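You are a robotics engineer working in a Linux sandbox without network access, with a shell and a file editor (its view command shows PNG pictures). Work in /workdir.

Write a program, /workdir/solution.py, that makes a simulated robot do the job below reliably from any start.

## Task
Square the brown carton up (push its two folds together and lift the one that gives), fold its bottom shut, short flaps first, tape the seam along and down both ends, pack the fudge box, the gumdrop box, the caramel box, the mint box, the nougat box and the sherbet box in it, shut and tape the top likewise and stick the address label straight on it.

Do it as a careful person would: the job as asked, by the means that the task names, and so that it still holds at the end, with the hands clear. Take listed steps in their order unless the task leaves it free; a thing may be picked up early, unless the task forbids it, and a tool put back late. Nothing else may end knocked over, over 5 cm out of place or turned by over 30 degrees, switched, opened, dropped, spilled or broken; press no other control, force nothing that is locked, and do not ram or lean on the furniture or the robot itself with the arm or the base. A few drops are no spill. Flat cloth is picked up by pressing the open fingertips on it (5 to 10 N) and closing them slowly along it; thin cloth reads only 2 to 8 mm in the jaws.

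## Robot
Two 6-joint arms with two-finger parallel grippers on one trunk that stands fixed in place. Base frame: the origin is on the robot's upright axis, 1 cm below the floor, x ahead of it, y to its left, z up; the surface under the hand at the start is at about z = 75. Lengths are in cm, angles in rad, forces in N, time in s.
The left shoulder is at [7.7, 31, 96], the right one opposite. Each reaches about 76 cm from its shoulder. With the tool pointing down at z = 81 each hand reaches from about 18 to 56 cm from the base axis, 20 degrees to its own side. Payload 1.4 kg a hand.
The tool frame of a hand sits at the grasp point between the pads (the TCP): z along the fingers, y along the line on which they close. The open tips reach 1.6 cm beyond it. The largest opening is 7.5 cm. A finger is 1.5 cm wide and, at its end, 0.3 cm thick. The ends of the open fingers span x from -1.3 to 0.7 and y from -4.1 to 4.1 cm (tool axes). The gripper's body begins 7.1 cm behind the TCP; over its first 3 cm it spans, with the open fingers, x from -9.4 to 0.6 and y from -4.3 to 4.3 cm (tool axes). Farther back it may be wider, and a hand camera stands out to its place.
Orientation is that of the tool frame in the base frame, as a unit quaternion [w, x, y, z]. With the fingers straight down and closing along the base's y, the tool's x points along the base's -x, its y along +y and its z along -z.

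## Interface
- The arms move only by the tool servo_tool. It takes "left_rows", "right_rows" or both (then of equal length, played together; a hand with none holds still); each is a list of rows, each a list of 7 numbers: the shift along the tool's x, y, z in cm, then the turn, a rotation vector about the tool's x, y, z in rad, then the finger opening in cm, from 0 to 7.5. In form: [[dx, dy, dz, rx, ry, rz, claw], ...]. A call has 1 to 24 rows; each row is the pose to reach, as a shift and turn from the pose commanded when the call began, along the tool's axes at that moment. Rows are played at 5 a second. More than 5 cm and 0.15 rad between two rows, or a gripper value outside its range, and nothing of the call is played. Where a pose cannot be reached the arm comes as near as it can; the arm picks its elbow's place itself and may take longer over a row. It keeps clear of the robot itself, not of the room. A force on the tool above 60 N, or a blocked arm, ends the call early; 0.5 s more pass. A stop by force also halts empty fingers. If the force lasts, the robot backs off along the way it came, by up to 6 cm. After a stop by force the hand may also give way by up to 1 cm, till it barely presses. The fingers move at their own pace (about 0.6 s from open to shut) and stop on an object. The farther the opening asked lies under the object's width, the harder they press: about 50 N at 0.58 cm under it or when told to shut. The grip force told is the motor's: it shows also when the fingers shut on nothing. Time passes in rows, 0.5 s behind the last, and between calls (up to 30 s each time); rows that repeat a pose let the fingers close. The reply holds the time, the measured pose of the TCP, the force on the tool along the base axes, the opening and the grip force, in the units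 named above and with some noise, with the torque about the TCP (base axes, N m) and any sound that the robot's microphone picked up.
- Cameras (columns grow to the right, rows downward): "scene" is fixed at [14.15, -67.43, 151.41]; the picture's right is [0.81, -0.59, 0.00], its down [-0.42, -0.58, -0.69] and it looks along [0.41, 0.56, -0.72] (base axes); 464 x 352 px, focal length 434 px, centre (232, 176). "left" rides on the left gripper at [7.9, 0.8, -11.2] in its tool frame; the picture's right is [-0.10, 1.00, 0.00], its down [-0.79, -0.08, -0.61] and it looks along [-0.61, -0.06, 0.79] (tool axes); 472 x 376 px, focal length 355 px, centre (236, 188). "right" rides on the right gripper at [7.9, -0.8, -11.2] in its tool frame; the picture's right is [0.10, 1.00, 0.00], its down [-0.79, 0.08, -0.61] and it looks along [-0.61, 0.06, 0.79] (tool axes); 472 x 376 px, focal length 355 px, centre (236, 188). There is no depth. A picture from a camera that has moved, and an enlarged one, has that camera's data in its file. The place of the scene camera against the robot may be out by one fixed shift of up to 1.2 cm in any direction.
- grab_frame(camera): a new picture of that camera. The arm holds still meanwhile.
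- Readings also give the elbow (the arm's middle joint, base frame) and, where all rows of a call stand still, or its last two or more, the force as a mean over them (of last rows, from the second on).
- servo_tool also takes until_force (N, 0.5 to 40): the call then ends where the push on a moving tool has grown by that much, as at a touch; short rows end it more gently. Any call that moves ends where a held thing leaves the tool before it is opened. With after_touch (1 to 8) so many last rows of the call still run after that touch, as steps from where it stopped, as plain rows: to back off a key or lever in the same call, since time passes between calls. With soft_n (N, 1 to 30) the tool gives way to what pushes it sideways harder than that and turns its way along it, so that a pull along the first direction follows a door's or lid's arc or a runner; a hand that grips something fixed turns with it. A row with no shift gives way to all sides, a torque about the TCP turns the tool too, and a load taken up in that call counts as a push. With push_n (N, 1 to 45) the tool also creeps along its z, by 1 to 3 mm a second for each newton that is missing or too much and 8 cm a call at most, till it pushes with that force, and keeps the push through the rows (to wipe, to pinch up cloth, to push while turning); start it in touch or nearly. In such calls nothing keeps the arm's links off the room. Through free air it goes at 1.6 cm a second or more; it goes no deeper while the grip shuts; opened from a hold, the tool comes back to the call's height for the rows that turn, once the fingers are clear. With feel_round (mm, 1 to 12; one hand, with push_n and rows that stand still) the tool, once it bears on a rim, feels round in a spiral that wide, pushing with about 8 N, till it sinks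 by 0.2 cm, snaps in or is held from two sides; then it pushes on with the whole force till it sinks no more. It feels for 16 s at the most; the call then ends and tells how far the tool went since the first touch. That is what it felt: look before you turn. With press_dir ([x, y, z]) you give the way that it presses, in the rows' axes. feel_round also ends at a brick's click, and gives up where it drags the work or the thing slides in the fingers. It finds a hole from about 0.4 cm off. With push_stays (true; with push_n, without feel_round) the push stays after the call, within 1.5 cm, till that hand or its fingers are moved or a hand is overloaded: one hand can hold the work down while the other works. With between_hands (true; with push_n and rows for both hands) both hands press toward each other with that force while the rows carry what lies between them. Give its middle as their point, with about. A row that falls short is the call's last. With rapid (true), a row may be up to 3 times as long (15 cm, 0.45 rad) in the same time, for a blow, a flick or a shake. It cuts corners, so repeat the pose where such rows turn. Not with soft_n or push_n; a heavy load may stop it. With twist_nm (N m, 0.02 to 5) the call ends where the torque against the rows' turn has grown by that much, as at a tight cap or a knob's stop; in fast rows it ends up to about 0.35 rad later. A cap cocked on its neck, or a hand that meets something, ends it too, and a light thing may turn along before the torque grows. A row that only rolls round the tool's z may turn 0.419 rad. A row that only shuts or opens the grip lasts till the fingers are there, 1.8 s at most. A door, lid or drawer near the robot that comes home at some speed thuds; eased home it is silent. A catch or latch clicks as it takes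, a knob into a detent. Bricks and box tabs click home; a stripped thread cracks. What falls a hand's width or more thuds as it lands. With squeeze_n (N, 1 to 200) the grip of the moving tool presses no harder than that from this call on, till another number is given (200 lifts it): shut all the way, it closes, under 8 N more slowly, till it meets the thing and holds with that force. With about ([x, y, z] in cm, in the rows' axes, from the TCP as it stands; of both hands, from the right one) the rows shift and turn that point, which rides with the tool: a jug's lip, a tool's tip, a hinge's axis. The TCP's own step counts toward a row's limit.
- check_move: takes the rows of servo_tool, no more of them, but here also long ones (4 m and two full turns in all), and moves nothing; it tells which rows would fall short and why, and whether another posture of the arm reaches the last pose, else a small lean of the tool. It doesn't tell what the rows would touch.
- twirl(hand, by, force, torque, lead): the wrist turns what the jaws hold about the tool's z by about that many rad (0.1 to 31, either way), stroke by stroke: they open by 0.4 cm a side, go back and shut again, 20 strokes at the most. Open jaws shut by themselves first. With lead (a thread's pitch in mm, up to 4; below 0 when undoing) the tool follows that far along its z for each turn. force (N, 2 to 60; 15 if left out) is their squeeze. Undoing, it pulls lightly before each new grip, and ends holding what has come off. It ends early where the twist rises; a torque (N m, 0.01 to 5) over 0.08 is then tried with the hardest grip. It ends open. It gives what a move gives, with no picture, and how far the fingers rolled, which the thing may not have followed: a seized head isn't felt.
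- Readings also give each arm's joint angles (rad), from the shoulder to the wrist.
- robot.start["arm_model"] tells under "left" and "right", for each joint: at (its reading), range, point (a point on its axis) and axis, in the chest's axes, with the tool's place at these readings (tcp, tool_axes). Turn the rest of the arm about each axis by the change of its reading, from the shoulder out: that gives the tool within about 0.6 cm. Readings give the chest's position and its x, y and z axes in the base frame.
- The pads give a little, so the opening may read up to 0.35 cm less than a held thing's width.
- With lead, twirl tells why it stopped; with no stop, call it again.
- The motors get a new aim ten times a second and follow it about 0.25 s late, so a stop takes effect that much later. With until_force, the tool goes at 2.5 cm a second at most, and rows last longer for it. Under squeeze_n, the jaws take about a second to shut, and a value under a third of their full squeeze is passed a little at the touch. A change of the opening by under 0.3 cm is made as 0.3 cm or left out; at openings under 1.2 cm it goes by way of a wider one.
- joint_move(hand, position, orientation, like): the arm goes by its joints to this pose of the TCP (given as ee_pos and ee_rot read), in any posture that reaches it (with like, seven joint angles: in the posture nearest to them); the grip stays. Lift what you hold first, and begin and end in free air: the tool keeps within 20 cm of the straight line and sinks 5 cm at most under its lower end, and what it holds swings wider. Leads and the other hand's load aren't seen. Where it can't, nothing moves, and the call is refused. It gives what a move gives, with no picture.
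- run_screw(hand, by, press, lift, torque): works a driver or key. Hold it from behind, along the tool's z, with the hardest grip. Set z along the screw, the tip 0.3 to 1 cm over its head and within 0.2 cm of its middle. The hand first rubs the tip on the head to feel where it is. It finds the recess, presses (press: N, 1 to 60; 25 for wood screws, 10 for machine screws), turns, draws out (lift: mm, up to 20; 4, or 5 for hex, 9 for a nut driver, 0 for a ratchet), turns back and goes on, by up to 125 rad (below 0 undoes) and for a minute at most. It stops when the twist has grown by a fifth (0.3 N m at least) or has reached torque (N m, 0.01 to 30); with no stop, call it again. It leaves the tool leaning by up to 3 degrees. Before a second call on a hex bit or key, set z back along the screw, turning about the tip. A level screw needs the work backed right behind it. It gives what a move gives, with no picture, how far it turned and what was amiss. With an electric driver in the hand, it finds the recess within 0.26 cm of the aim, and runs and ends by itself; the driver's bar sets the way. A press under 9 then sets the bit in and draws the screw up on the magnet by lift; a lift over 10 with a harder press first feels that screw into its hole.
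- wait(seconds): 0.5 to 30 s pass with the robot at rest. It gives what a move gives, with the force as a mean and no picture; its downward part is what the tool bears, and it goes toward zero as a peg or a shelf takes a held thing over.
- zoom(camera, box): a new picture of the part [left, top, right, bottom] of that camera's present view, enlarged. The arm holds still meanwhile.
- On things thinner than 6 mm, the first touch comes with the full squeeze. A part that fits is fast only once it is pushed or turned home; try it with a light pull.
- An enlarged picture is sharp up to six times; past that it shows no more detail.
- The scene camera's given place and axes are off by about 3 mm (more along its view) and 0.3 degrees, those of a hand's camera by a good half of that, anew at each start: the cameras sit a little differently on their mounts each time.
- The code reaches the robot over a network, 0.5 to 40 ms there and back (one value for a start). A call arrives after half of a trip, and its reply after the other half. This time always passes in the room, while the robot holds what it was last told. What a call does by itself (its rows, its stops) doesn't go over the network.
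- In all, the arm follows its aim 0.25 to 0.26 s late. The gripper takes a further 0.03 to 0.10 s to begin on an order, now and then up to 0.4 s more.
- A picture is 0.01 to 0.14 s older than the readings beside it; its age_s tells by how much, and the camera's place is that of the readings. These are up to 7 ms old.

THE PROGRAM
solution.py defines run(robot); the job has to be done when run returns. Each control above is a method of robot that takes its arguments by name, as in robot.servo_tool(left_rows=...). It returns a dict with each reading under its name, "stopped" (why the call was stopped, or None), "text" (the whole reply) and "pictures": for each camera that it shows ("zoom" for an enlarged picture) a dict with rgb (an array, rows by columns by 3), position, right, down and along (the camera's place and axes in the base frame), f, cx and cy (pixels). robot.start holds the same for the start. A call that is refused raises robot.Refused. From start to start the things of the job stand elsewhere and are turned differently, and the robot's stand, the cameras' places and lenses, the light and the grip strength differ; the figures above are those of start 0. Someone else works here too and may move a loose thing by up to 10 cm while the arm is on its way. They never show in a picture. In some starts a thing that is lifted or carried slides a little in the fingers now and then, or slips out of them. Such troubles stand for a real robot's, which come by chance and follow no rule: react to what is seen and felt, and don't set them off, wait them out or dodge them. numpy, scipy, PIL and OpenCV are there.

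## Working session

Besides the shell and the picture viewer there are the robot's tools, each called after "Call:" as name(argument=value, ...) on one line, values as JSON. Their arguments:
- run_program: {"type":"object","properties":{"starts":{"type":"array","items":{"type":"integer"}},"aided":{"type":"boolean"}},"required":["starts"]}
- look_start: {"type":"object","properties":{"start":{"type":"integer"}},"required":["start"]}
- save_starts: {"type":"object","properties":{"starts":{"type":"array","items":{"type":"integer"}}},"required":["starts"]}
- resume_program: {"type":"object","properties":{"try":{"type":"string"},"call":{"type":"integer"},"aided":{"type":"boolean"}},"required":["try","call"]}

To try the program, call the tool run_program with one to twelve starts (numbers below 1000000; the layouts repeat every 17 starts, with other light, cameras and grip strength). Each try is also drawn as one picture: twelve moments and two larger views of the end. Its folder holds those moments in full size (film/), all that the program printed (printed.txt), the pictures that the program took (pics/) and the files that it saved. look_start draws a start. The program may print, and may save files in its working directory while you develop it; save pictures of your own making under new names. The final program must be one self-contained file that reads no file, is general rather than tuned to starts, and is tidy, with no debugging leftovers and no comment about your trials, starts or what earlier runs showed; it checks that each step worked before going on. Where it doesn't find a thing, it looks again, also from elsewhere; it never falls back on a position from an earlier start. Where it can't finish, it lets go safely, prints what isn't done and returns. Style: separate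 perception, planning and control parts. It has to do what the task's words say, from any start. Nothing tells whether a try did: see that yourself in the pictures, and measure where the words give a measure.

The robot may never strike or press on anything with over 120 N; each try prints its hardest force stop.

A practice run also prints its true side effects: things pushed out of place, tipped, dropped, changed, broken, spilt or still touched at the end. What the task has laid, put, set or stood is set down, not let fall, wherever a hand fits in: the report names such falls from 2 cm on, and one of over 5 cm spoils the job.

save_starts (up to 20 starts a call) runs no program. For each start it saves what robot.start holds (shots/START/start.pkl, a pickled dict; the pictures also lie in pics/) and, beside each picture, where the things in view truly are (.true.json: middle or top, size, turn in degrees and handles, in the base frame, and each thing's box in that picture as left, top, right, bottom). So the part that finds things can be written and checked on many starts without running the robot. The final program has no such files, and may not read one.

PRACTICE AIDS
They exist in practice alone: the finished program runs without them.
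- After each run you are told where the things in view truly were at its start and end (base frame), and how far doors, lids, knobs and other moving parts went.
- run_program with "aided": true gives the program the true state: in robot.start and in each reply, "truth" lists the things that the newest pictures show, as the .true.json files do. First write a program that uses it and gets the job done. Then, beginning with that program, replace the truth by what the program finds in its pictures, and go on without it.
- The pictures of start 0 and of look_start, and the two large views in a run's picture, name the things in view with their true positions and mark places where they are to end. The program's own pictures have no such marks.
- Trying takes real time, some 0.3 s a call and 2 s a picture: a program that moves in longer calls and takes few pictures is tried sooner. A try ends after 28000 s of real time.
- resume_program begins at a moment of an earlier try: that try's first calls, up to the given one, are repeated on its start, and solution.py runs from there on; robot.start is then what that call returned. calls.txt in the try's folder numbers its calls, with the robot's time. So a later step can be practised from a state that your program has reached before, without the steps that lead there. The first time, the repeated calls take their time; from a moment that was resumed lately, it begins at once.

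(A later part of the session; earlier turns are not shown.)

```bash
cd /workdir && cat src/f_*.py src/h_*.py
```

```text
# =============================================================================================
# Planning: postures and routes that keep clear of things
# =============================================================================================

ATTITUDES = pose(axes=Rotation.random(24000, random_state=1).as_matrix())
ATTITUDES = ATTITUDES[ATTITUDES[:, 2, 2] < 0.1]         # the fingers never need to point up


@dataclass(frozen=True)
class Room:
    """What an arm has to keep clear of. Only the fingers may touch what is `grasped`."""
    table: float
    blocks: tuple = ()
    grasped: tuple = ()
    balls: tuple = ()

    def plus(self, blocks=(), grasped=(), spare=0.):
        grown = tuple(Block(block.frame, block.half + spare) for block in blocks)
        return replace(self, blocks=self.blocks + grown, grasped=self.grasped + tuple(grasped))

    def clearances(self, middles, radii):
        """For each ball."""
        distance = middles[..., 2] - self.table
        for block in (PEDESTAL, TRUNK, *self.blocks):
            distance = np.minimum(distance, block.distance(middles))
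        unfingered = np.s_[..., :-2 * len(FINGER_BALLS)]
        for block in self.grasped:
            distance[unfingered] = np.minimum(distance, block.distance(middles))[unfingered]
        return np.minimum(distance - radii, (self.apart(middles, radii) - 2.5) / 2 if self.balls else np.inf)

    def apart(self, middles, radii):
        """For each ball, how far it is from the other arm."""
        return (cdist(middles.reshape(-1, 3), self.balls[0]) - self.balls[1]).min(-1).reshape(middles.shape[:-1]) - radii


def rate_paths(arm, paths, rooms, gap, touching=2, load=None):
    """Comfort of each path of tool poses: its joint margin, or less where it passes close to a thing.

    `rooms` is one room, or one for each pose. The last `touching` balls of the fingers may touch.
    """
    joints, margins = arm.solve(paths)
    comfort = np.minimum(margins.min(-1), 0.35)
    comfort[np.abs(np.diff(joints, axis=-2, prepend=joints[:, :1])).max((-1, -2)) > 2] = -1
    for index in range(paths.shape[1]):
        room = rooms[index] if isinstance(rooms, list) else rooms
        alive = comfort > 0
        if not alive.any():
            break
        clearances = room.clearances(*arm.balls(joints[alive, index], gap, load))[:, :-touching or None]
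        comfort[alive] = np.minimum(comfort[alive], 0.15 + 0.2 * clearances.min(-1))
    return np.where(comfort > 0, comfort, -np.inf)


def best_of(comfort, what):
    if not np.isfinite(comfort).any():
        raise NoWay(f'there is no way to {what}')
    return int(np.argmax(comfort))


def plan_route(arm, start, goal, room, gap, load):
    """Joint postures from start to goal that keep 3 cm clear, less only near ends that are closer."""
    ends = np.array([start, goal])
    end_places = place_of(arm.tool(ends))
    end_clearances = room.clearances(*arm.balls(ends, gap, load))

    def slack(corners):
        parts = (1 - np.cos(np.linspace(0, np.pi, 22)))[:, None] / 2
        joints = corners[:, :-1, None] + parts * np.diff(corners, axis=1)[:, :, None]
        tool, (shoulder, _, _, root, _) = arm.chain(joints)
        away = norm(place_of(tool)[..., None, :] - end_places)
        wanted = np.minimum(3, (end_clearances - 0.3 + 0.2 * away[..., None]).min(-2))
        wanted = np.minimum(wanted, 1 + 0.2 * away.min(-1, keepdims=True))
        ahead = ((root - shoulder) * unit(shoulder - place_of(arm.base))).sum(-1) - 6
        return np.minimum((room.clearances(*arm.balls(joints, gap, load)) - wanted).min(-1), ahead).min((1, 2))

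    dice = np.random.default_rng(0)
    best = np.linspace(start, goal, 4)
    best_slack = slack(best[None])[0]
    for attempt, spread in enumerate(np.linspace(0.15, 1, 24)):
        if best_slack >= 0:
            break
        if attempt % 3 == 2:
            middles = best[1:3] + dice.normal(0, 0.1, (40, 2, 6))
        else:
            parts = dice.uniform([[0], [0.6]], [[0.4], [1]], (40, 2, 1))
            lift = dice.uniform(0, 1.5 * spread, (40, 1, 1)) * [0, -0.6, -0.4, 0.3, 0, 0]
            middles = start + parts * (goal - start) + lift + dice.normal(0, 0.4 * spread, (40, 2, 6))
        middles = np.clip(middles, JOINT_RANGE[0] + [0.5, 0.6, 0.5, 0.1, 0.1, 0.1], JOINT_RANGE[1] - [0.5, *[0.1] * 5])
        corners = np.concatenate([np.tile(start, (40, 1, 1)), middles, np.tile(goal, (40, 1, 1))], 1)
        slacks = slack(corners)
        index = np.argmax(100 * np.minimum(slacks, 0) - norm(np.diff(corners, axis=1)).sum(1))
        if slacks[index] > best_slack:
            best, best_slack = corners[index], slacks[index]
    if best_slack < -1:
        raise Trouble('no clear route for the arm')
    return np.vstack([np.linspace(first, second, int(np.abs(second - first).max() / 0.01) + 2)
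                      for first, second in zip(best, best[1:])])


def viewpoints(hand, arm, target, distances, room, steepness=45):
    """Postures from which the hand's camera looks past the fingertips at the target."""
    camera = hand_camera(hand)
    sight = ATTITUDES[:, :3, :3] @ camera[:3, :3] @ unit([0, -0.2, 1])
    steep = sight[:, 2] < -sin(steepness)
    ranges = np.random.default_rng(0).uniform(*distances, (steep.sum(), 1))
    tools = pose(target - sight[steep] * ranges, ATTITUDES[steep, :3, :3]) @ pose(-place_of(camera))
    joints, margins = arm.solve(tools)
    joints = joints[(margins > 0.12) & (np.abs(joints[:, 0]) < 1.3) & (joints[:, 1] > -0.3)]
    return joints[room.clearances(*arm.balls(joints, OPEN)).min(-1) > 3.5]


def spread_out(choices, start):
    """One posture from each set, all as unlike as can be, in an order that is short to travel."""
    chosen = [start]
    for joints in choices:
        if len(joints):
            chosen.append(joints[norm((joints[:, None] - chosen) * [1, 1, 1, 1, 1, 0.5]).min(1).argmax()])
    tour, left = chosen[:1], chosen[1:]
    while left:
        tour.append(left.pop(int(np.argmin(norm(left - tour[-1])))))
    return tour[1:]


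def room_of(place, *without):
    return Room(place.table, tuple(block for thing in place.things(*without) for block in thing.blocks()))


def plan_stroke(arm, points, rooms, pointing, gap=0., steadiness=3.):
    """Poses that lead the fingertip through the points, each clear of its room, with little turning."""
    attitudes = ATTITUDES[ATTITUDES[:, :3, 2] @ unit(pointing) > 0.1]
    stages = []
    for point, room in zip(points, rooms):
        joints, margins = arm.solve(fingertip_at(point, attitudes))
        index = np.flatnonzero(margins > 0.04)
        clearance = room.clearances(*arm.balls(joints[index], gap))[:, :-2].min(-1, initial=0.8)
        index, clearance = index[clearance > -0.8], clearance[clearance > -0.8]
        if not len(index):
            raise Trouble('the fingertip cannot get to where it has to push')
        worth = 4 * np.minimum(margins[index], 0.3) + 2 * clearance + 0.7 * attitudes[index, :3, 2] @ unit(pointing)
        best = np.argsort(-worth)[:900]
        stages.append((joints[index[best]], worth[best]))
    total, steps = stages[0][1], []
    for (before, _), (after, worth) in zip(stages, stages[1:]):
        options = total[:, None] - steadiness * cdist(before, after, 'sqeuclidean')
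        total = options.max(0) + worth
        steps.append(options.argmax(0))
    picks = [total.argmax()]
    for step in steps[::-1]:
        picks.append(step[picks[-1]])
    return arm.tool(np.array([joints[pick] for (joints, _), pick in zip(stages, picks[::-1])]))


def plan_touch(arm, frames, rooms, force, slippery=False):
    """Poses in which a shut fingertip, unturned, can exert the force at the origin of each of the upright frames.

    A slippery touch avoids the tip's edge on the camera's side, where the pads lie bare.
    """
    edge, back, facing = (unit(force) @ ATTITUDES[:, :3, :3]).T
    bare = slippery * np.maximum(edge, 0)
    usable = (facing > 0.4) & (bare < 0.05 + 0.4 * np.abs(back))
    paths = np.array(frames) @ fingertip_at(np.zeros(3), ATTITUDES[usable])[:, None]
    comfort = rate_paths(arm, paths, rooms, 0, 4)
    alive = np.isfinite(comfort)
    strain = joint_margin(arm.straining(paths[alive], (frames[0][:3, :3] @ force, FINGERTIP))).min(1) + 0.05
    comfort[alive] = np.where(strain > 0, np.minimum(comfort[alive], strain), -np.inf)
    return paths[best_of(comfort + (0.4 * facing - 0.6 * bare)[usable], 'put a fingertip there')]


# =============================================================================================
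# Control: driving the two arms
# =============================================================================================

class Hands:
    """Moves the tools to true poses; the arm models turn these into what the motors should read."""

    def __init__(self, robot):
        self.robot = robot
        self.reading = dict(robot.start)
        self.ideal = {hand: Arm(hand) for hand in HANDS}
        self.arm = dict(self.ideal)
        self.order = {hand: self.read_pose(hand) for hand in HANDS}
        self.gap = dict.fromkeys(HANDS, OPEN)
        self.load = dict.fromkeys(HANDS)
        self.pinching = dict.fromkeys(HANDS, False)
        self.holding_down = dict.fromkeys(HANDS, False)

    def call(self, control, **arguments):
        try:
            reply = getattr(self.robot, control)(**arguments)
        except self.robot.Refused as refusal:
            raise Trouble(f'{control} was refused: {refusal}') from refusal
        self.reading.update(reply)
        return reply

    def read_pose(self, hand):
        w, x, y, z = self.reading[f'{hand}_ee_rot']
        return pose(self.reading[f'{hand}_ee_pos'], Rotation.from_quat([x, y, z, w]).as_matrix())

    def joints(self, hand):
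        return self.ideal[hand].solve(self.read_pose(hand))[0]

    def ordered_joints(self, hand):
        return self.ideal[hand].solve(self.order[hand])[0]

    def tool(self, hand):
        return self.arm[hand].tool(self.joints(hand))

    def fingertip(self, hand):
        return apply(self.tool(hand), FINGERTIP)

    def opening(self, hand):
        return self.reading[f'{hand}_finger_gap']

    def holds(self, hand):
        """Whether something thick is still between the shut fingers."""
        self.wait(1)
        return self.opening(hand) > 1

    def busy(self, hand):
        return self.pinching[hand] or self.holding_down[hand]

    def balls(self, hand):
        return self.arm[hand].balls(self.joints(hand), self.opening(hand), self.load[hand])

    def pressing(self, hand, tool, force):
        return self.arm[hand].exerting(tool, (force, FINGERTIP))

    def wait(self, seconds):
        self.call('wait', seconds=seconds)

    def move(self, step=3., turn=0.13, **goals):
        """Straight through the poses given for each hand, by at most `step` and `turn` a row."""
        corners = {hand: [self.order[hand]] for hand in goals}
        for hand, tools in goals.items():
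            joints, margins = self.arm[hand].solve(np.reshape(tools, (-1, 4, 4)))
            if margins.min() < -0.08:
                raise Trouble(f'a pose is out of the {hand} arm\'s reach')
            corners[hand] += list(self.ideal[hand].tool(np.clip(joints, *JOINT_RANGE)))
        paths = {hand: [] for hand in goals}
        for legs in zip(*(zip(poses, poses[1:]) for poses in corners.values())):
            count = 1 + int(max(max(norm(place_of(second) - place_of(first)) / step,
                                    norm(turn_between(first, second)) / turn) for first, second in legs))
            for hand, leg in zip(goals, legs):
                paths[hand] += [blend(*leg, (index + 1) / count) for index in range(count)]
        self.play(paths)

    def play(self, paths, **options):
        count = len(next(iter(paths.values())))
        for batch in np.array_split(np.arange(count), -(-count // 24)):
            rows = {f'{hand}_rows': [self.row(hand, path[index]) for index in batch] for hand, path in paths.items()}
            stopped = self.call('servo_tool', **rows, **options)['stopped']
            for hand, path in paths.items():
                self.order[hand] = self.read_pose(hand) if stopped else path[batch[-1]]
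            if stopped:
                raise Trouble(f'a move was stopped: {stopped}')

    def row(self, hand, target):
        offset = apply(inverse(self.order[hand]), place_of(target))
        return [*offset.tolist(), *turn_between(self.order[hand], target).tolist(), float(self.gap[hand])]

    def grip(self, squeeze=200, **gaps):
        gaps = {hand: gap for hand, gap in gaps.items() if gap != self.gap[hand]}
        if gaps:
            self.gap.update(gaps)
            self.play({hand: [self.order[hand]] * (1 if squeeze == 200 else 6) for hand in gaps}, squeeze_n=squeeze)

    def pinch(self, hand):
        self.pinching[hand] = True
        self.grip(**{hand: 0})

    def unpinch(self, hand, clear):
        self.grip(**{hand: PINCH_GAP})
        self.pinching[hand] = False
        self.move(**{hand: clear}, step=2)

    def draw_back(self, hand, distance, way=None):
        """Along the fingers or the given way, as far as the arm can."""
        tool = self.tool(hand)
        tools = pose(np.outer(np.linspace(0, distance, 9), -tool[:3, 2] if way is None else unit(way))) @ tool
        self.move(**{hand: tools[max(0, np.cumprod(self.arm[hand].solve(tools)[1] > -0.02).sum() - 1)]}, step=2)

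    def travel(self, hand, goal, room, step=4.5):
        """To a tool pose or a posture, round whatever is in the room."""
        arm = self.arm[hand]
        if goal.ndim == 2:
            goal, margin = arm.solve(goal)
            if margin < -0.03:
                raise Trouble(f'a goal is out of the {hand} arm\'s reach')
        start = self.ordered_joints(hand)
        if np.abs(goal - start).max() < 0.003:
            return
        room = replace(room, balls=self.balls(OTHER[hand]))
        poses = self.ideal[hand].tool(plan_route(arm, start, goal, room, self.opening(hand), self.load[hand]))
        path = [poses[0]]
        for before, after in zip(poses, poses[1:]):
            if norm(place_of(after) - place_of(path[-1])) > step or norm(turn_between(path[-1], after)) > 0.032 * step:
                path.append(before)
        self.play({hand: path[1:] + [poses[-1]]})
```

```bash
cd /workdir && cat src/i_*.py src/z_*.py
```

```text
# =============================================================================================
# Control: taking pictures, and keeping track of the things
# =============================================================================================

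class Eyes:
    """Points the cameras, and enters what they find in the workplace."""

    def __init__(self, hands, place):
        self.hands, self.place = hands, place
        self.calibration = Calibration()
        self.overview = None

    def shoot(self, camera, box=None):
        hands = self.hands
        if box is None:
            picture = hands.call('grab_frame', camera=camera)['pictures'][camera]
        else:
            picture = hands.call('zoom', camera=camera, box=[int(side) for side in box])['pictures']['zoom']
        return Shot(camera, picture, {hand: hands.joints(hand) for hand in HANDS},
                    {hand: hands.opening(hand) for hand in HANDS}, dict(hands.load))

    def view(self, camera, box=None):
        return self.calibration.view(self.shoot(camera, box))

    def close_up(self, point, size):
        """The scene camera's view of about so many cm round a point."""
        whole = self.overview
        half = whole.size / 2 * min(1., whole.focal * size / norm(point - place_of(whole.frame)) / whole.size[1])
        middle = np.clip(whole.project(point), half, whole.size - half)
        return self.view('scene', [*(middle - half), *(middle + half)])

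    def tour(self, hand, targets, distances, room):
        hands, shots = self.hands, []
        room = replace(room, balls=hands.balls(OTHER[hand]))
        for joints in spread_out([viewpoints(hand, hands.arm[hand], target, distances, room) for target in targets],
                                 hands.joints(hand)):
            with contextlib.suppress(Trouble):
                hands.travel(hand, joints, room)
                shots.append(self.shoot(hand))
        return shots

    def glance(self, hand, target, distances, unlike=(), steepness=35, side=None):
        """Views of the target from a handy posture: one, or none if there is no way.

        If it can, the camera keeps away from the views `unlike`, and on the given `side` of the target.
        """
        hands, room = self.hands, room_of(self.place)
        if hands.busy(hand) or hands.load[hand] is not None:
            return []
        arm, (middles, radii) = hands.arm[hand], hands.balls(OTHER[hand])
        room = replace(room, balls=(middles, radii - 3.5 * hands.busy(OTHER[hand])))
        joints = viewpoints(hand, arm, target, distances, room, steepness)
        if not len(joints):
            return []
        cost = norm((joints - hands.joints(hand)) * [1.5, 1, 1, 1, 1, 0.7])
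        sights = unit(place_of(arm.tool(joints) @ hand_camera(hand)) - target)
        if side is not None:
            cost += 8 * norm(sights - unit(side))
        for view in unlike:
            cost += 6 * ramp(norm(sights - unit(place_of(view.frame) - target)), 0.6, 0)
        middles, radii = arm.balls(joints, 0)
        scene_line = np.linspace(target, place_of(self.overview.frame), 20)
        cost += 3 * ramp((cdist(middles.reshape(-1, 3), scene_line).min(1).reshape(-1, len(radii)) - radii).min(1), 16, 0)
        for index in np.argsort(cost)[:3]:
            with contextlib.suppress(Trouble):
                hands.travel(hand, joints[index], room)
                return [self.view(hand)]
        return []

    def survey(self):
        """Calibrate the arms and cameras on the flat carton, then find everything else."""
        hands, place, calibration = self.hands, self.place, self.calibration
        for hand in HANDS:
            hands.travel(hand, REST[hand], Room(84))
        hands.grip(left=0, right=0)
        carton = self.find_carton_roughly()
        room = Room(carton.table + 7, (Block(shift(carton.x + 54, 0, 100), vec(30, 100, 60)),))
        width, height = self.overview.size
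        shots = [self.shoot('scene', [left * width, top * height, (left + 0.6) * width, (top + 0.6) * height])
                 for left, top in zip(*grid([0, 0.4], [0, 0.4]))]
        sides = []
        for hand in HANDS:
            side = SIDE[hand]
            corners = [(17, 10), (17, -10), (-17, 10), (-17, -10), (17, 10), (17, -10), (-10, 0), (10, 0), (0, 0)]
            shots += self.tour(hand, [carton.point(side * along, across, 0) for along, across in corners], (25, 45), room)
            beside = [(-7, 34), (12, 34), (20, 18)]
            sides += self.tour(hand, [carton.place + [ahead, -side * out, 0] for ahead, out in beside], (33, 48), room)
            hands.travel(hand, REST[hand], room)
        place.carton, miss = calibration.fit(shots, carton)
        if miss > 0.25:
            raise Trouble('the cameras do not agree on where the carton lies')
        hands.arm = {hand: calibration.arm(hand) for hand in HANDS}
        views = [calibration.view(shot) for shot in shots + sides]
        for ahead, out in ((0, 30), (20, 25), (-10, 40), (10, 50)):
            missing = self.find_things(views)
            for hand in {'left' if name in BOXES else 'right' for name in missing}:
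                targets = [carton.place + [ahead + step, -SIDE[hand] * out, 0] for step in (-8, 8)]
                views += [calibration.view(shot) for shot in self.tour(hand, targets, (30, 55), room)]
            if not missing:
                return self.find_furniture(views)
        raise Trouble('not found: ' + ', '.join(missing))

    def find_carton_roughly(self):
        self.overview = self.view('scene')
        carton = find_flat_carton(self.overview, 75)
        for hand, side in itertools.product(HANDS, (-10, 10, -25)):
            if not carton:
                for shot in self.tour(hand, [vec(42, side, 75)], (48, 62), Room(88)):
                    carton = find_flat_carton(self.calibration.view(shot), 75)
                self.hands.travel(hand, REST[hand], Room(88))
        if not carton:
            raise Trouble('not found: the carton')
        return carton

    def find_things(self, views):
        """Look for what is not found yet; gives the names of what is still missing."""
        place, (x, y, table) = self.place, self.place.carton.place
        place.gun = place.gun or find_gun(Gun(x - 13, y - 40, table, 0), 21, views)
        place.label = place.label or find_label(Label(x + 20, y - 28, table, 0), 18, views)
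        for name in sorted(set(BOXES) - set(place.boxes), key=PLAINEST_FIRST.index):
            box = find_box(name, Box(x + 5, y + 25, table, 0), 36, views, place.things())
            if box:
                place.boxes[name] = box
        found = {'tape gun': place.gun, 'label': place.label, **dict.fromkeys(BOXES), **place.boxes}
        return [name for name, thing in found.items() if not thing]

    def find_furniture(self, views):
        place, middle = self.place, self.place.carton.place
        place.edges = [find_edge(middle + 10 * X, 90, np.arange(30, 80, 0.7), 50, views),
                       find_edge(middle + 10 * X, -90, np.arange(40, 80, 0.7), 50, views),
                       find_edge(middle, 180, np.arange(13, 30, 0.7), 90, views)]
        front = find_edge(middle + 6 * Y, 180, -np.arange(16, 45, 0.7), 40, views)
        place.board = Board(front.x, front.y, front.table, front.yaw + 180)

    def look_at_carton(self, hands=HANDS, **spread):
        """Fit the carton anew; `spread` tells by how much its place and angles may differ from the belief."""
        expected, views = self.place.carton, []
        spread = {**dict(x=1.5, y=1.5, yaw=4, corner=2), **spread}
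        middle = expected.faces().reshape(-1, 3).mean(0)
        for wider in (1, 2, 4):
            for hand in hands:
                views += self.glance(hand, middle, (36, 52), views)
            sightings = [sight_carton(view) for view in views + [self.close_up(middle, 44 + 6 * wider)]]
            carton = fit_carton(expected, {name: sigma * wider for name, sigma in spread.items()}, sightings)
            if carton:
                self.place.carton = carton
                return carton
        raise Trouble('the carton is not as it should be')

    def look_for(self, thing, find, hands, height):
        """Find a thing again from two sides, and farther afield if it is not where it was."""
        middle, views = thing.faces().reshape(-1, 3).mean(0), []
        for reach, distances in ((4, (18, 30)), (13, (28, 45)), (26, (38, 58))):
            for hand in hands:
                views += self.glance(hand, middle, np.add(distances, height), views, steepness=30)
            found = find(reach, [view.beside(self.place.carton) for view in views + [self.close_up(middle, 20 + height + 2 * reach)]])
            if found:
                return found
        raise Trouble(f'the {type(thing).__name__.lower()} is not to be seen')

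    def look_at_box(self, name):
        place, box = self.place, self.place.boxes[name]
        place.boxes[name] = self.look_for(box, lambda reach, views: find_box(name, box, reach, views, place.things(box)),
                                          HANDS if box.y < 5 else ('left', 'left'), 0)
        return place.boxes[name]

    def look_at_gun(self):
        gun = self.place.gun
        self.place.gun = self.look_for(gun, lambda reach, views: find_gun(gun, reach, views), ('right', 'right'), 10)
        return self.place.gun

    def look_at_label(self):
        label = self.place.label
        self.place.label = self.look_for(label, lambda reach, views: find_label(label, reach, views), ('right', 'right'), 5)
        return self.place.label

    def look_at_laid_label(self, expected):
        middle, views = place_of(expected.face), [self.view('right')] if self.hands.pinching['right'] else []
        for _ in range(2):
            views += self.glance('left', middle, (19, 34), views, steepness=25)
            label = find_laid_label(expected, views + [self.close_up(middle, 26)])
            if label:
                return label
        raise Trouble('the label is not on the carton')

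    def look_at_tape(self):
        """Whether tape shows wherever the seam's line can be seen."""
        carton = self.place.carton
        views = [self.close_up(carton.point(0, 0, carton.top - 3), 36)]
        for hand in HANDS:
            outward = carton.way(SIDE[hand], 0, 0)
            views += self.glance(hand, carton.point(SIDE[hand] * 8, 0, carton.top), (25, 42), steepness=15, side=outward + 0.7 * UP)
        depths = tape_depths(carton, views)
        print('   tape', np.round(depths * 100))
        return not (depths < 0.08).any()

    def still_there(self, hand, thing, likeness):
        """Whether the hand's camera, as far as it can tell, shows the thing in its place."""
        view = self.view(hand)
        match, visible = agreement(thing, Sighting(view, likeness(view)))
        return match > 0.6 or visible < 0.2


# ---- development harness (not in the final build) ----
import pickle, time, traceback
np.set_printoptions(precision=2, suppress=True, linewidth=160)
class Spy:
    def __init__(s, robot):
        s.r=robot; s.start=robot.start; s.Refused=robot.Refused; s.n=0; s.truth={}; s.fresh={}; s.log=[]; s.take(robot.start); s.said=set(); s.pics=0
    def take(s, r):
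        s.last=r
        if 'truth' in r: s.fresh.update({t['name']:t for t in r['truth']}); s.truth.update(s.fresh)
    def __getattr__(s, name):
        def f(**k):
            s.n+=1; r=getattr(s.r,name)(**k)
            if name in('servo_tool','wait') and 'travel' not in [f.name for f in traceback.extract_stack()]: s.fresh={}
            s.take(r)
            if name in('grab_frame','zoom'): s.pics+=1
            for l in r['text'].split('\n'):
                if not l.startswith(('left_','right_','clock','chest','left joints allow','right joints allow')) and 'times; it has' not in l and l.strip() and l!='taken' and 'rip' not in l.split(): print(f'   [{s.n}]',l[:140])
            return r
        return f
import json, os, sys
CFG=json.load(open('/workdir/dev.json'))
WALLS={'front':(0,8.65),'back':(0,-8.65),'left':(-12.2,0),'right':(12.2,0)}
def true_carton(F):
    """middle, yaw, tilt, angles from the true state"""
    g=lambda n:F.get('brown carton '+n); A={n.split()[2][0]+n.split()[3][0]:t['now'] for n,t in F.items() if 'now' in t and n.startswith('brown')}
    th=A.get('rw',A.get('lw',180-A.get('bw',np.nan))); A['rw']=th; th=90 if np.isnan(th) else th; P,Q=[],[]
    for w,(x,y) in WALLS.items():
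        c=np.array([x-y*cos(th),y*sin(th),0]); t=F.get('brown carton') if w=='front' else g(w+' wall'); d=np.array([np.sign(y),0,0]) if y else np.sign(x)*np.array([cos(th),-sin(th),0])
        if t: P.append(c); Q.append(t['centre'])
        for e,s in (('bottom',-1),('top',1)):
            t=g(f'{w} {e} flap')
            if t: p=c+[0,0,s*(4.7 if x else 5.07)]; P+=[p,p+8*s*d]; Q+=[t['pivot'],np.array(t['pivot'])+8*np.array(t['axis'])]
    if len(P)<3: return None
    P,Q=np.array(P,float),np.array(Q,float); R=Rotation.align_vectors(Q-Q.mean(0),P-P.mean(0))[0].as_matrix()
    true_carton.R=R
    return Q.mean(0)-R@P.mean(0),wrap(bearing(R[:,0])+90,180)-90,np.degrees(np.arccos(min(1,abs(R[2,2])))),A
def tc(tag=''):
    t=true_carton(SPY.fresh)
    if t is None: return tag+' (no truth)'
    m,yaw,tilt,A=t; m=apply(JOB.dev['G'],m); end='t' if JOB.place.carton.other_end_shut else 'b'
    return f"{tag} T({m[0]:.1f},{m[1]:.1f},{yaw+bearing(JOB.dev['G'][:3,0]):.0f}) t{tilt:.0f} c{A.get('rw',A.get('lw',0)):.0f} "+' '.join(f'{k}{v:.0f}' for k,v in sorted(A.items()) if k[1]!='w' and abs(v)>1.5 and (k[1]==end or abs(v-90)>4))
def dbg(tag='',size=50,at=None):
    v=JOB.eyes.close_up(JOB.place.carton.point(0,0,12) if at is None else at,size); cv2.imwrite(f'dbg{SPY.n:04d}.png',np.clip(np.exp(v.level)-4,0,255).astype(np.uint8)[...,::-1] if 'zoom' not in SPY.last['pictures'] else SPY.last['pictures']['zoom']['rgb'][...,::-1])
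    if tag!='': print('  ',SPY.n,tc(str(tag)))
def lag(tag='',hs=HANDS):
    h=JOB.hands; R=JOB.place.carton.frame[:3,:3]; F=lambda v,n=1:' '.join(f'{x:.{n}f}' for x in v)
    print('  ',SPY.n,tag,*[f"| {k[0]} tip {F(apply(inverse(JOB.place.carton.frame),h.fingertip(k)))} lag {F((apply(h.order[k],FINGERTIP)-apply(h.read_pose(k),FINGERTIP))@R)} F {F(np.array(h.reading[k+'_contact_force'])@R,0)} g{h.opening(k):.1f}" for k in hs])
def _wrap(cls,name,after):
    f=getattr(cls,name)
    def g(s,*a,**k):
        r=f(s,*a,**k); after(s,r,*a); return r
    setattr(cls,name,g)
def _seen(s,c,*a):
    if CFG.get('v',1) and 'G' in JOB.dev: print(f"  {SPY.n} see({c.x:.1f},{c.y:.1f},{c.yaw:.0f}) c{c.corner:.0f} "+' '.join(f'{n}{getattr(c,n):.0f}' for n in FLAPS if abs(getattr(c,n))>1.5),tc('|'))
_wrap(Eyes,'look_at_carton',_seen)
SHOTS=[]
_wrap(Eyes,'shoot',lambda s,r,*a:SHOTS.append(r))
def _logged(name):
    f=getattr(Eyes,name)
    def g(s,*a,**k):
        import copy
        del SHOTS[:]; before=copy.deepcopy(s.place); r=None
        try: r=f(s,*a,**k); return r
        finally:
            if SPY: save(f'look{SPY.n:04d}.pkl',dict(name=name,before=before,a=a,k=k,shots=SHOTS,r=r,truth=SPY.fresh,cal=s.calibration,G=JOB.dev.get('G')))
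    setattr(Eyes,name,g)
for _n in ('look_at_carton','look_at_box','look_at_gun','look_at_label','look_at_laid_label','look_at_tape'): _logged(_n)
def _surveyed(s,r):
    t=SPY.truth.get('brown carton'); c=s.place.carton; JOB.dev['gun0']=SPY.truth.get('red tape gun')
    if t: m=apply(pose(t['centre'])@rot_z(t['yaw']),[8.5,0,0]); m[2]=t['foot_top_z'][0]; JOB.dev['G']=c.frame@inverse(pose(m)@rot_z(t['yaw']))
_wrap(Eyes,'survey',_surveyed)
class _P(pickle.Pickler):
    def persistent_id(s,o):
        if isinstance(o,Spy): return 'SPY'
        if isinstance(o,type) and globals().get(o.__name__) is o: return o.__name__
class _U(pickle.Unpickler):
    def persistent_load(s,p): return globals()[p]
def save(name,o): _P(open(name,'wb')).dump(o)
def restore(name): return _U(open(name,'rb')).load()
SPY=None
import builtins
def print(*a,**k):
    if SPY is None or CFG.get('loud') or str(a[0]).startswith(('FAILED','Trying','END','no mark')): builtins.print(*([f'{SPY.n}'] if SPY and str(a[0]).startswith('Trying') else []),*a,**k)
    if SPY is not None: builtins.print(*a,**k,file=open('log.txt','a'))
def summary():
    T=SPY.truth; J=JOB; dbg('',40); t=true_carton(SPY.fresh) or true_carton(T); l=T['address label']; g=T.get('red tape gun'); g0=J.dev.get('gun0')
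    print('END',tc(),'label',np.round(apply(inverse(pose(t[0])@rot_z(t[1])),l['centre']),1),'%.1f'%wrap(l['yaw']+90-t[1],180),l['foot_top_z'],'gun',g0 and (np.subtract(g['centre'],g0['centre']).round(1),g['yaw']-g0['yaw']))
def gun_in_hand(tag):
    J=JOB; h=J.hands; dbg('',50,h.tool('right')[:3,3]-8*UP); t=SPY.fresh.get('red tape gun')
    if t and 'handles' in t:
        F=inverse(h.tool('right')@inverse(J.grasp))@J.dev['G']; print('  ',SPY.n,tag,'gun centre',(apply(F,t['centre'])-[15.35,1.69,0]).round(1),'handle',apply(F,t['handles'][0]).round(1),'roller',J.roller().round(1),tc())
def _around(cls,name,before=None,after=None):
    f=getattr(cls,name)
    def g(s,*a,**k):
        on=SPY is not None and 'G' in JOB.dev
        if on and before: before(s,*a)
        r=f(s,*a,**k)
        if on and after: after(s,r,*a)
        return r
    setattr(cls,name,g)
_around(Taper,'tape_first_half',lambda s:gun_in_hand('start'),lambda s,r:gun_in_hand('half'))
_around(Taper,'tape_second_half',None,lambda s,r:gun_in_hand('end'))
_around(Taper,'roll',None,lambda s,r,*st:print('     ',SPY.n,np.round(st[-1],1),s.roller().round(1)))
_mv=Hands.move
def _move(s,*a,**k):
    who=sys._getframe(1); tag=f'{who.f_code.co_name}:{who.f_lineno-who.f_code.co_firstlineno}'
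    try: return _mv(s,*a,**k)
    finally:
        if SPY is not None and 'G' in JOB.dev and who.f_code.co_name!='roll':
            lag('. '+tag,[h for h in HANDS if h in k or s.busy(h)])
            if {f.name for f in traceback.extract_stack()}&set(CFG.get('trace',[])): dbg('   =')
Hands.move=_move
def _lab(s,l,*a):
    t=SPY.fresh.get('address label'); print('  ',SPY.n,'label (%.1f,%.1f,%.1f) b%.0f'%(l.x,l.y,l.yaw,l.bent),t and (apply(JOB.dev['G'],t['centre']).round(1),t['yaw']+90,t['foot_top_z']))
_around(Eyes,'look_at_laid_label',None,_lab); _around(Eyes,'look_at_label',None,_lab)
def _box(s,b,n):
    t=SPY.fresh.get(n+' box'); print('  ',SPY.n,n,'(%.1f,%.1f,%.0f)'%(b.x,b.y,b.yaw),b.size.round(1),t and ((place_of(b.middle)-apply(JOB.dev['G'],t['centre'])).round(1),round(wrap(b.yaw-t['yaw']-90,180)),t['size']))
_around(Eyes,'look_at_box',None,_box)
def _packed(s,r,n):
    c=true_carton(SPY.fresh)
    if c: print('  ',SPY.n,'in:',*[f"{k[0]}{np.round(apply(inverse(pose(c[0])@rot_z(c[1])),t['centre']),1)}{wrap(t['yaw']+90-c[1],180):.0f}/{t['tilt']}" for k in BOXES for t in [SPY.fresh.get(k+' box')] if t and k not in s.place.boxes])
_around(Packer,'pack',None,_packed)
def run(robot):
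    global SPY,JOB
    SPY=Spy(robot); first=0; key=lambda r:[r['clock'],r['left_ee_pos'],r['right_ee_pos']]
    if robot.start['clock']>0:
        import glob
        for f in sorted(glob.glob('/workdir/runs/*/mark*.json'))[::-1]:
            k=json.load(open(f))
            if abs(k[0]-robot.start['clock'])<4 and np.allclose(k[1:],key(robot.start)[1:],atol=.5): break
        else: print('no mark',key(robot.start)); return
        JOB,first,SPY.n,T=restore(f[:-4]+'pkl'); SPY.truth={**T,**SPY.truth}; N=Job(SPY)
        for a,b in ((JOB,N),(JOB.hands,N.hands),(JOB.eyes,N.eyes),(JOB.place,N.place)): a.__dict__.update({**b.__dict__,**a.__dict__})
    else: JOB=Job(SPY); JOB.dev={}
    for i,(what,step) in enumerate(JOB.steps()):
        if i<first: continue
        t0=time.process_time()
        try: step()
        except Exception as e:
            print('FAILED',what,SPY.n,repr(e),' < '.join(f'{f.name}:{f.lineno}' for f in traceback.extract_tb(e.__traceback__)[::-1][:5])); save('fail.pkl',JOB)
            if 'G' in JOB.dev: dbg('end')
            return
        print(f'#{i} {what[:14]} @{SPY.n} {time.process_time()-t0:.0f}s'); save(f'mark{i}.pkl',(JOB,i+1,SPY.n,SPY.truth)); json.dump(key(JOB.hands.reading),open(f'mark{i}.json','w'))
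        if i>=CFG.get('until',99): return
    if 'G' in JOB.dev: summary()


def tips():
    t=true_carton(SPY.fresh); h=JOB.hands
    return ' '.join(str(np.round(h.fingertip(k)[2]-JOB.place.table,1)) for k in HANDS)+' z%.1f'%(apply(JOB.dev['G'],t[0])[2]-JOB.place.table)+' inK '+' '.join(str(np.round(true_carton.R.T@(apply(inverse(JOB.dev['G']),h.fingertip(k))-t[0]),1)) for k in HANDS)
```

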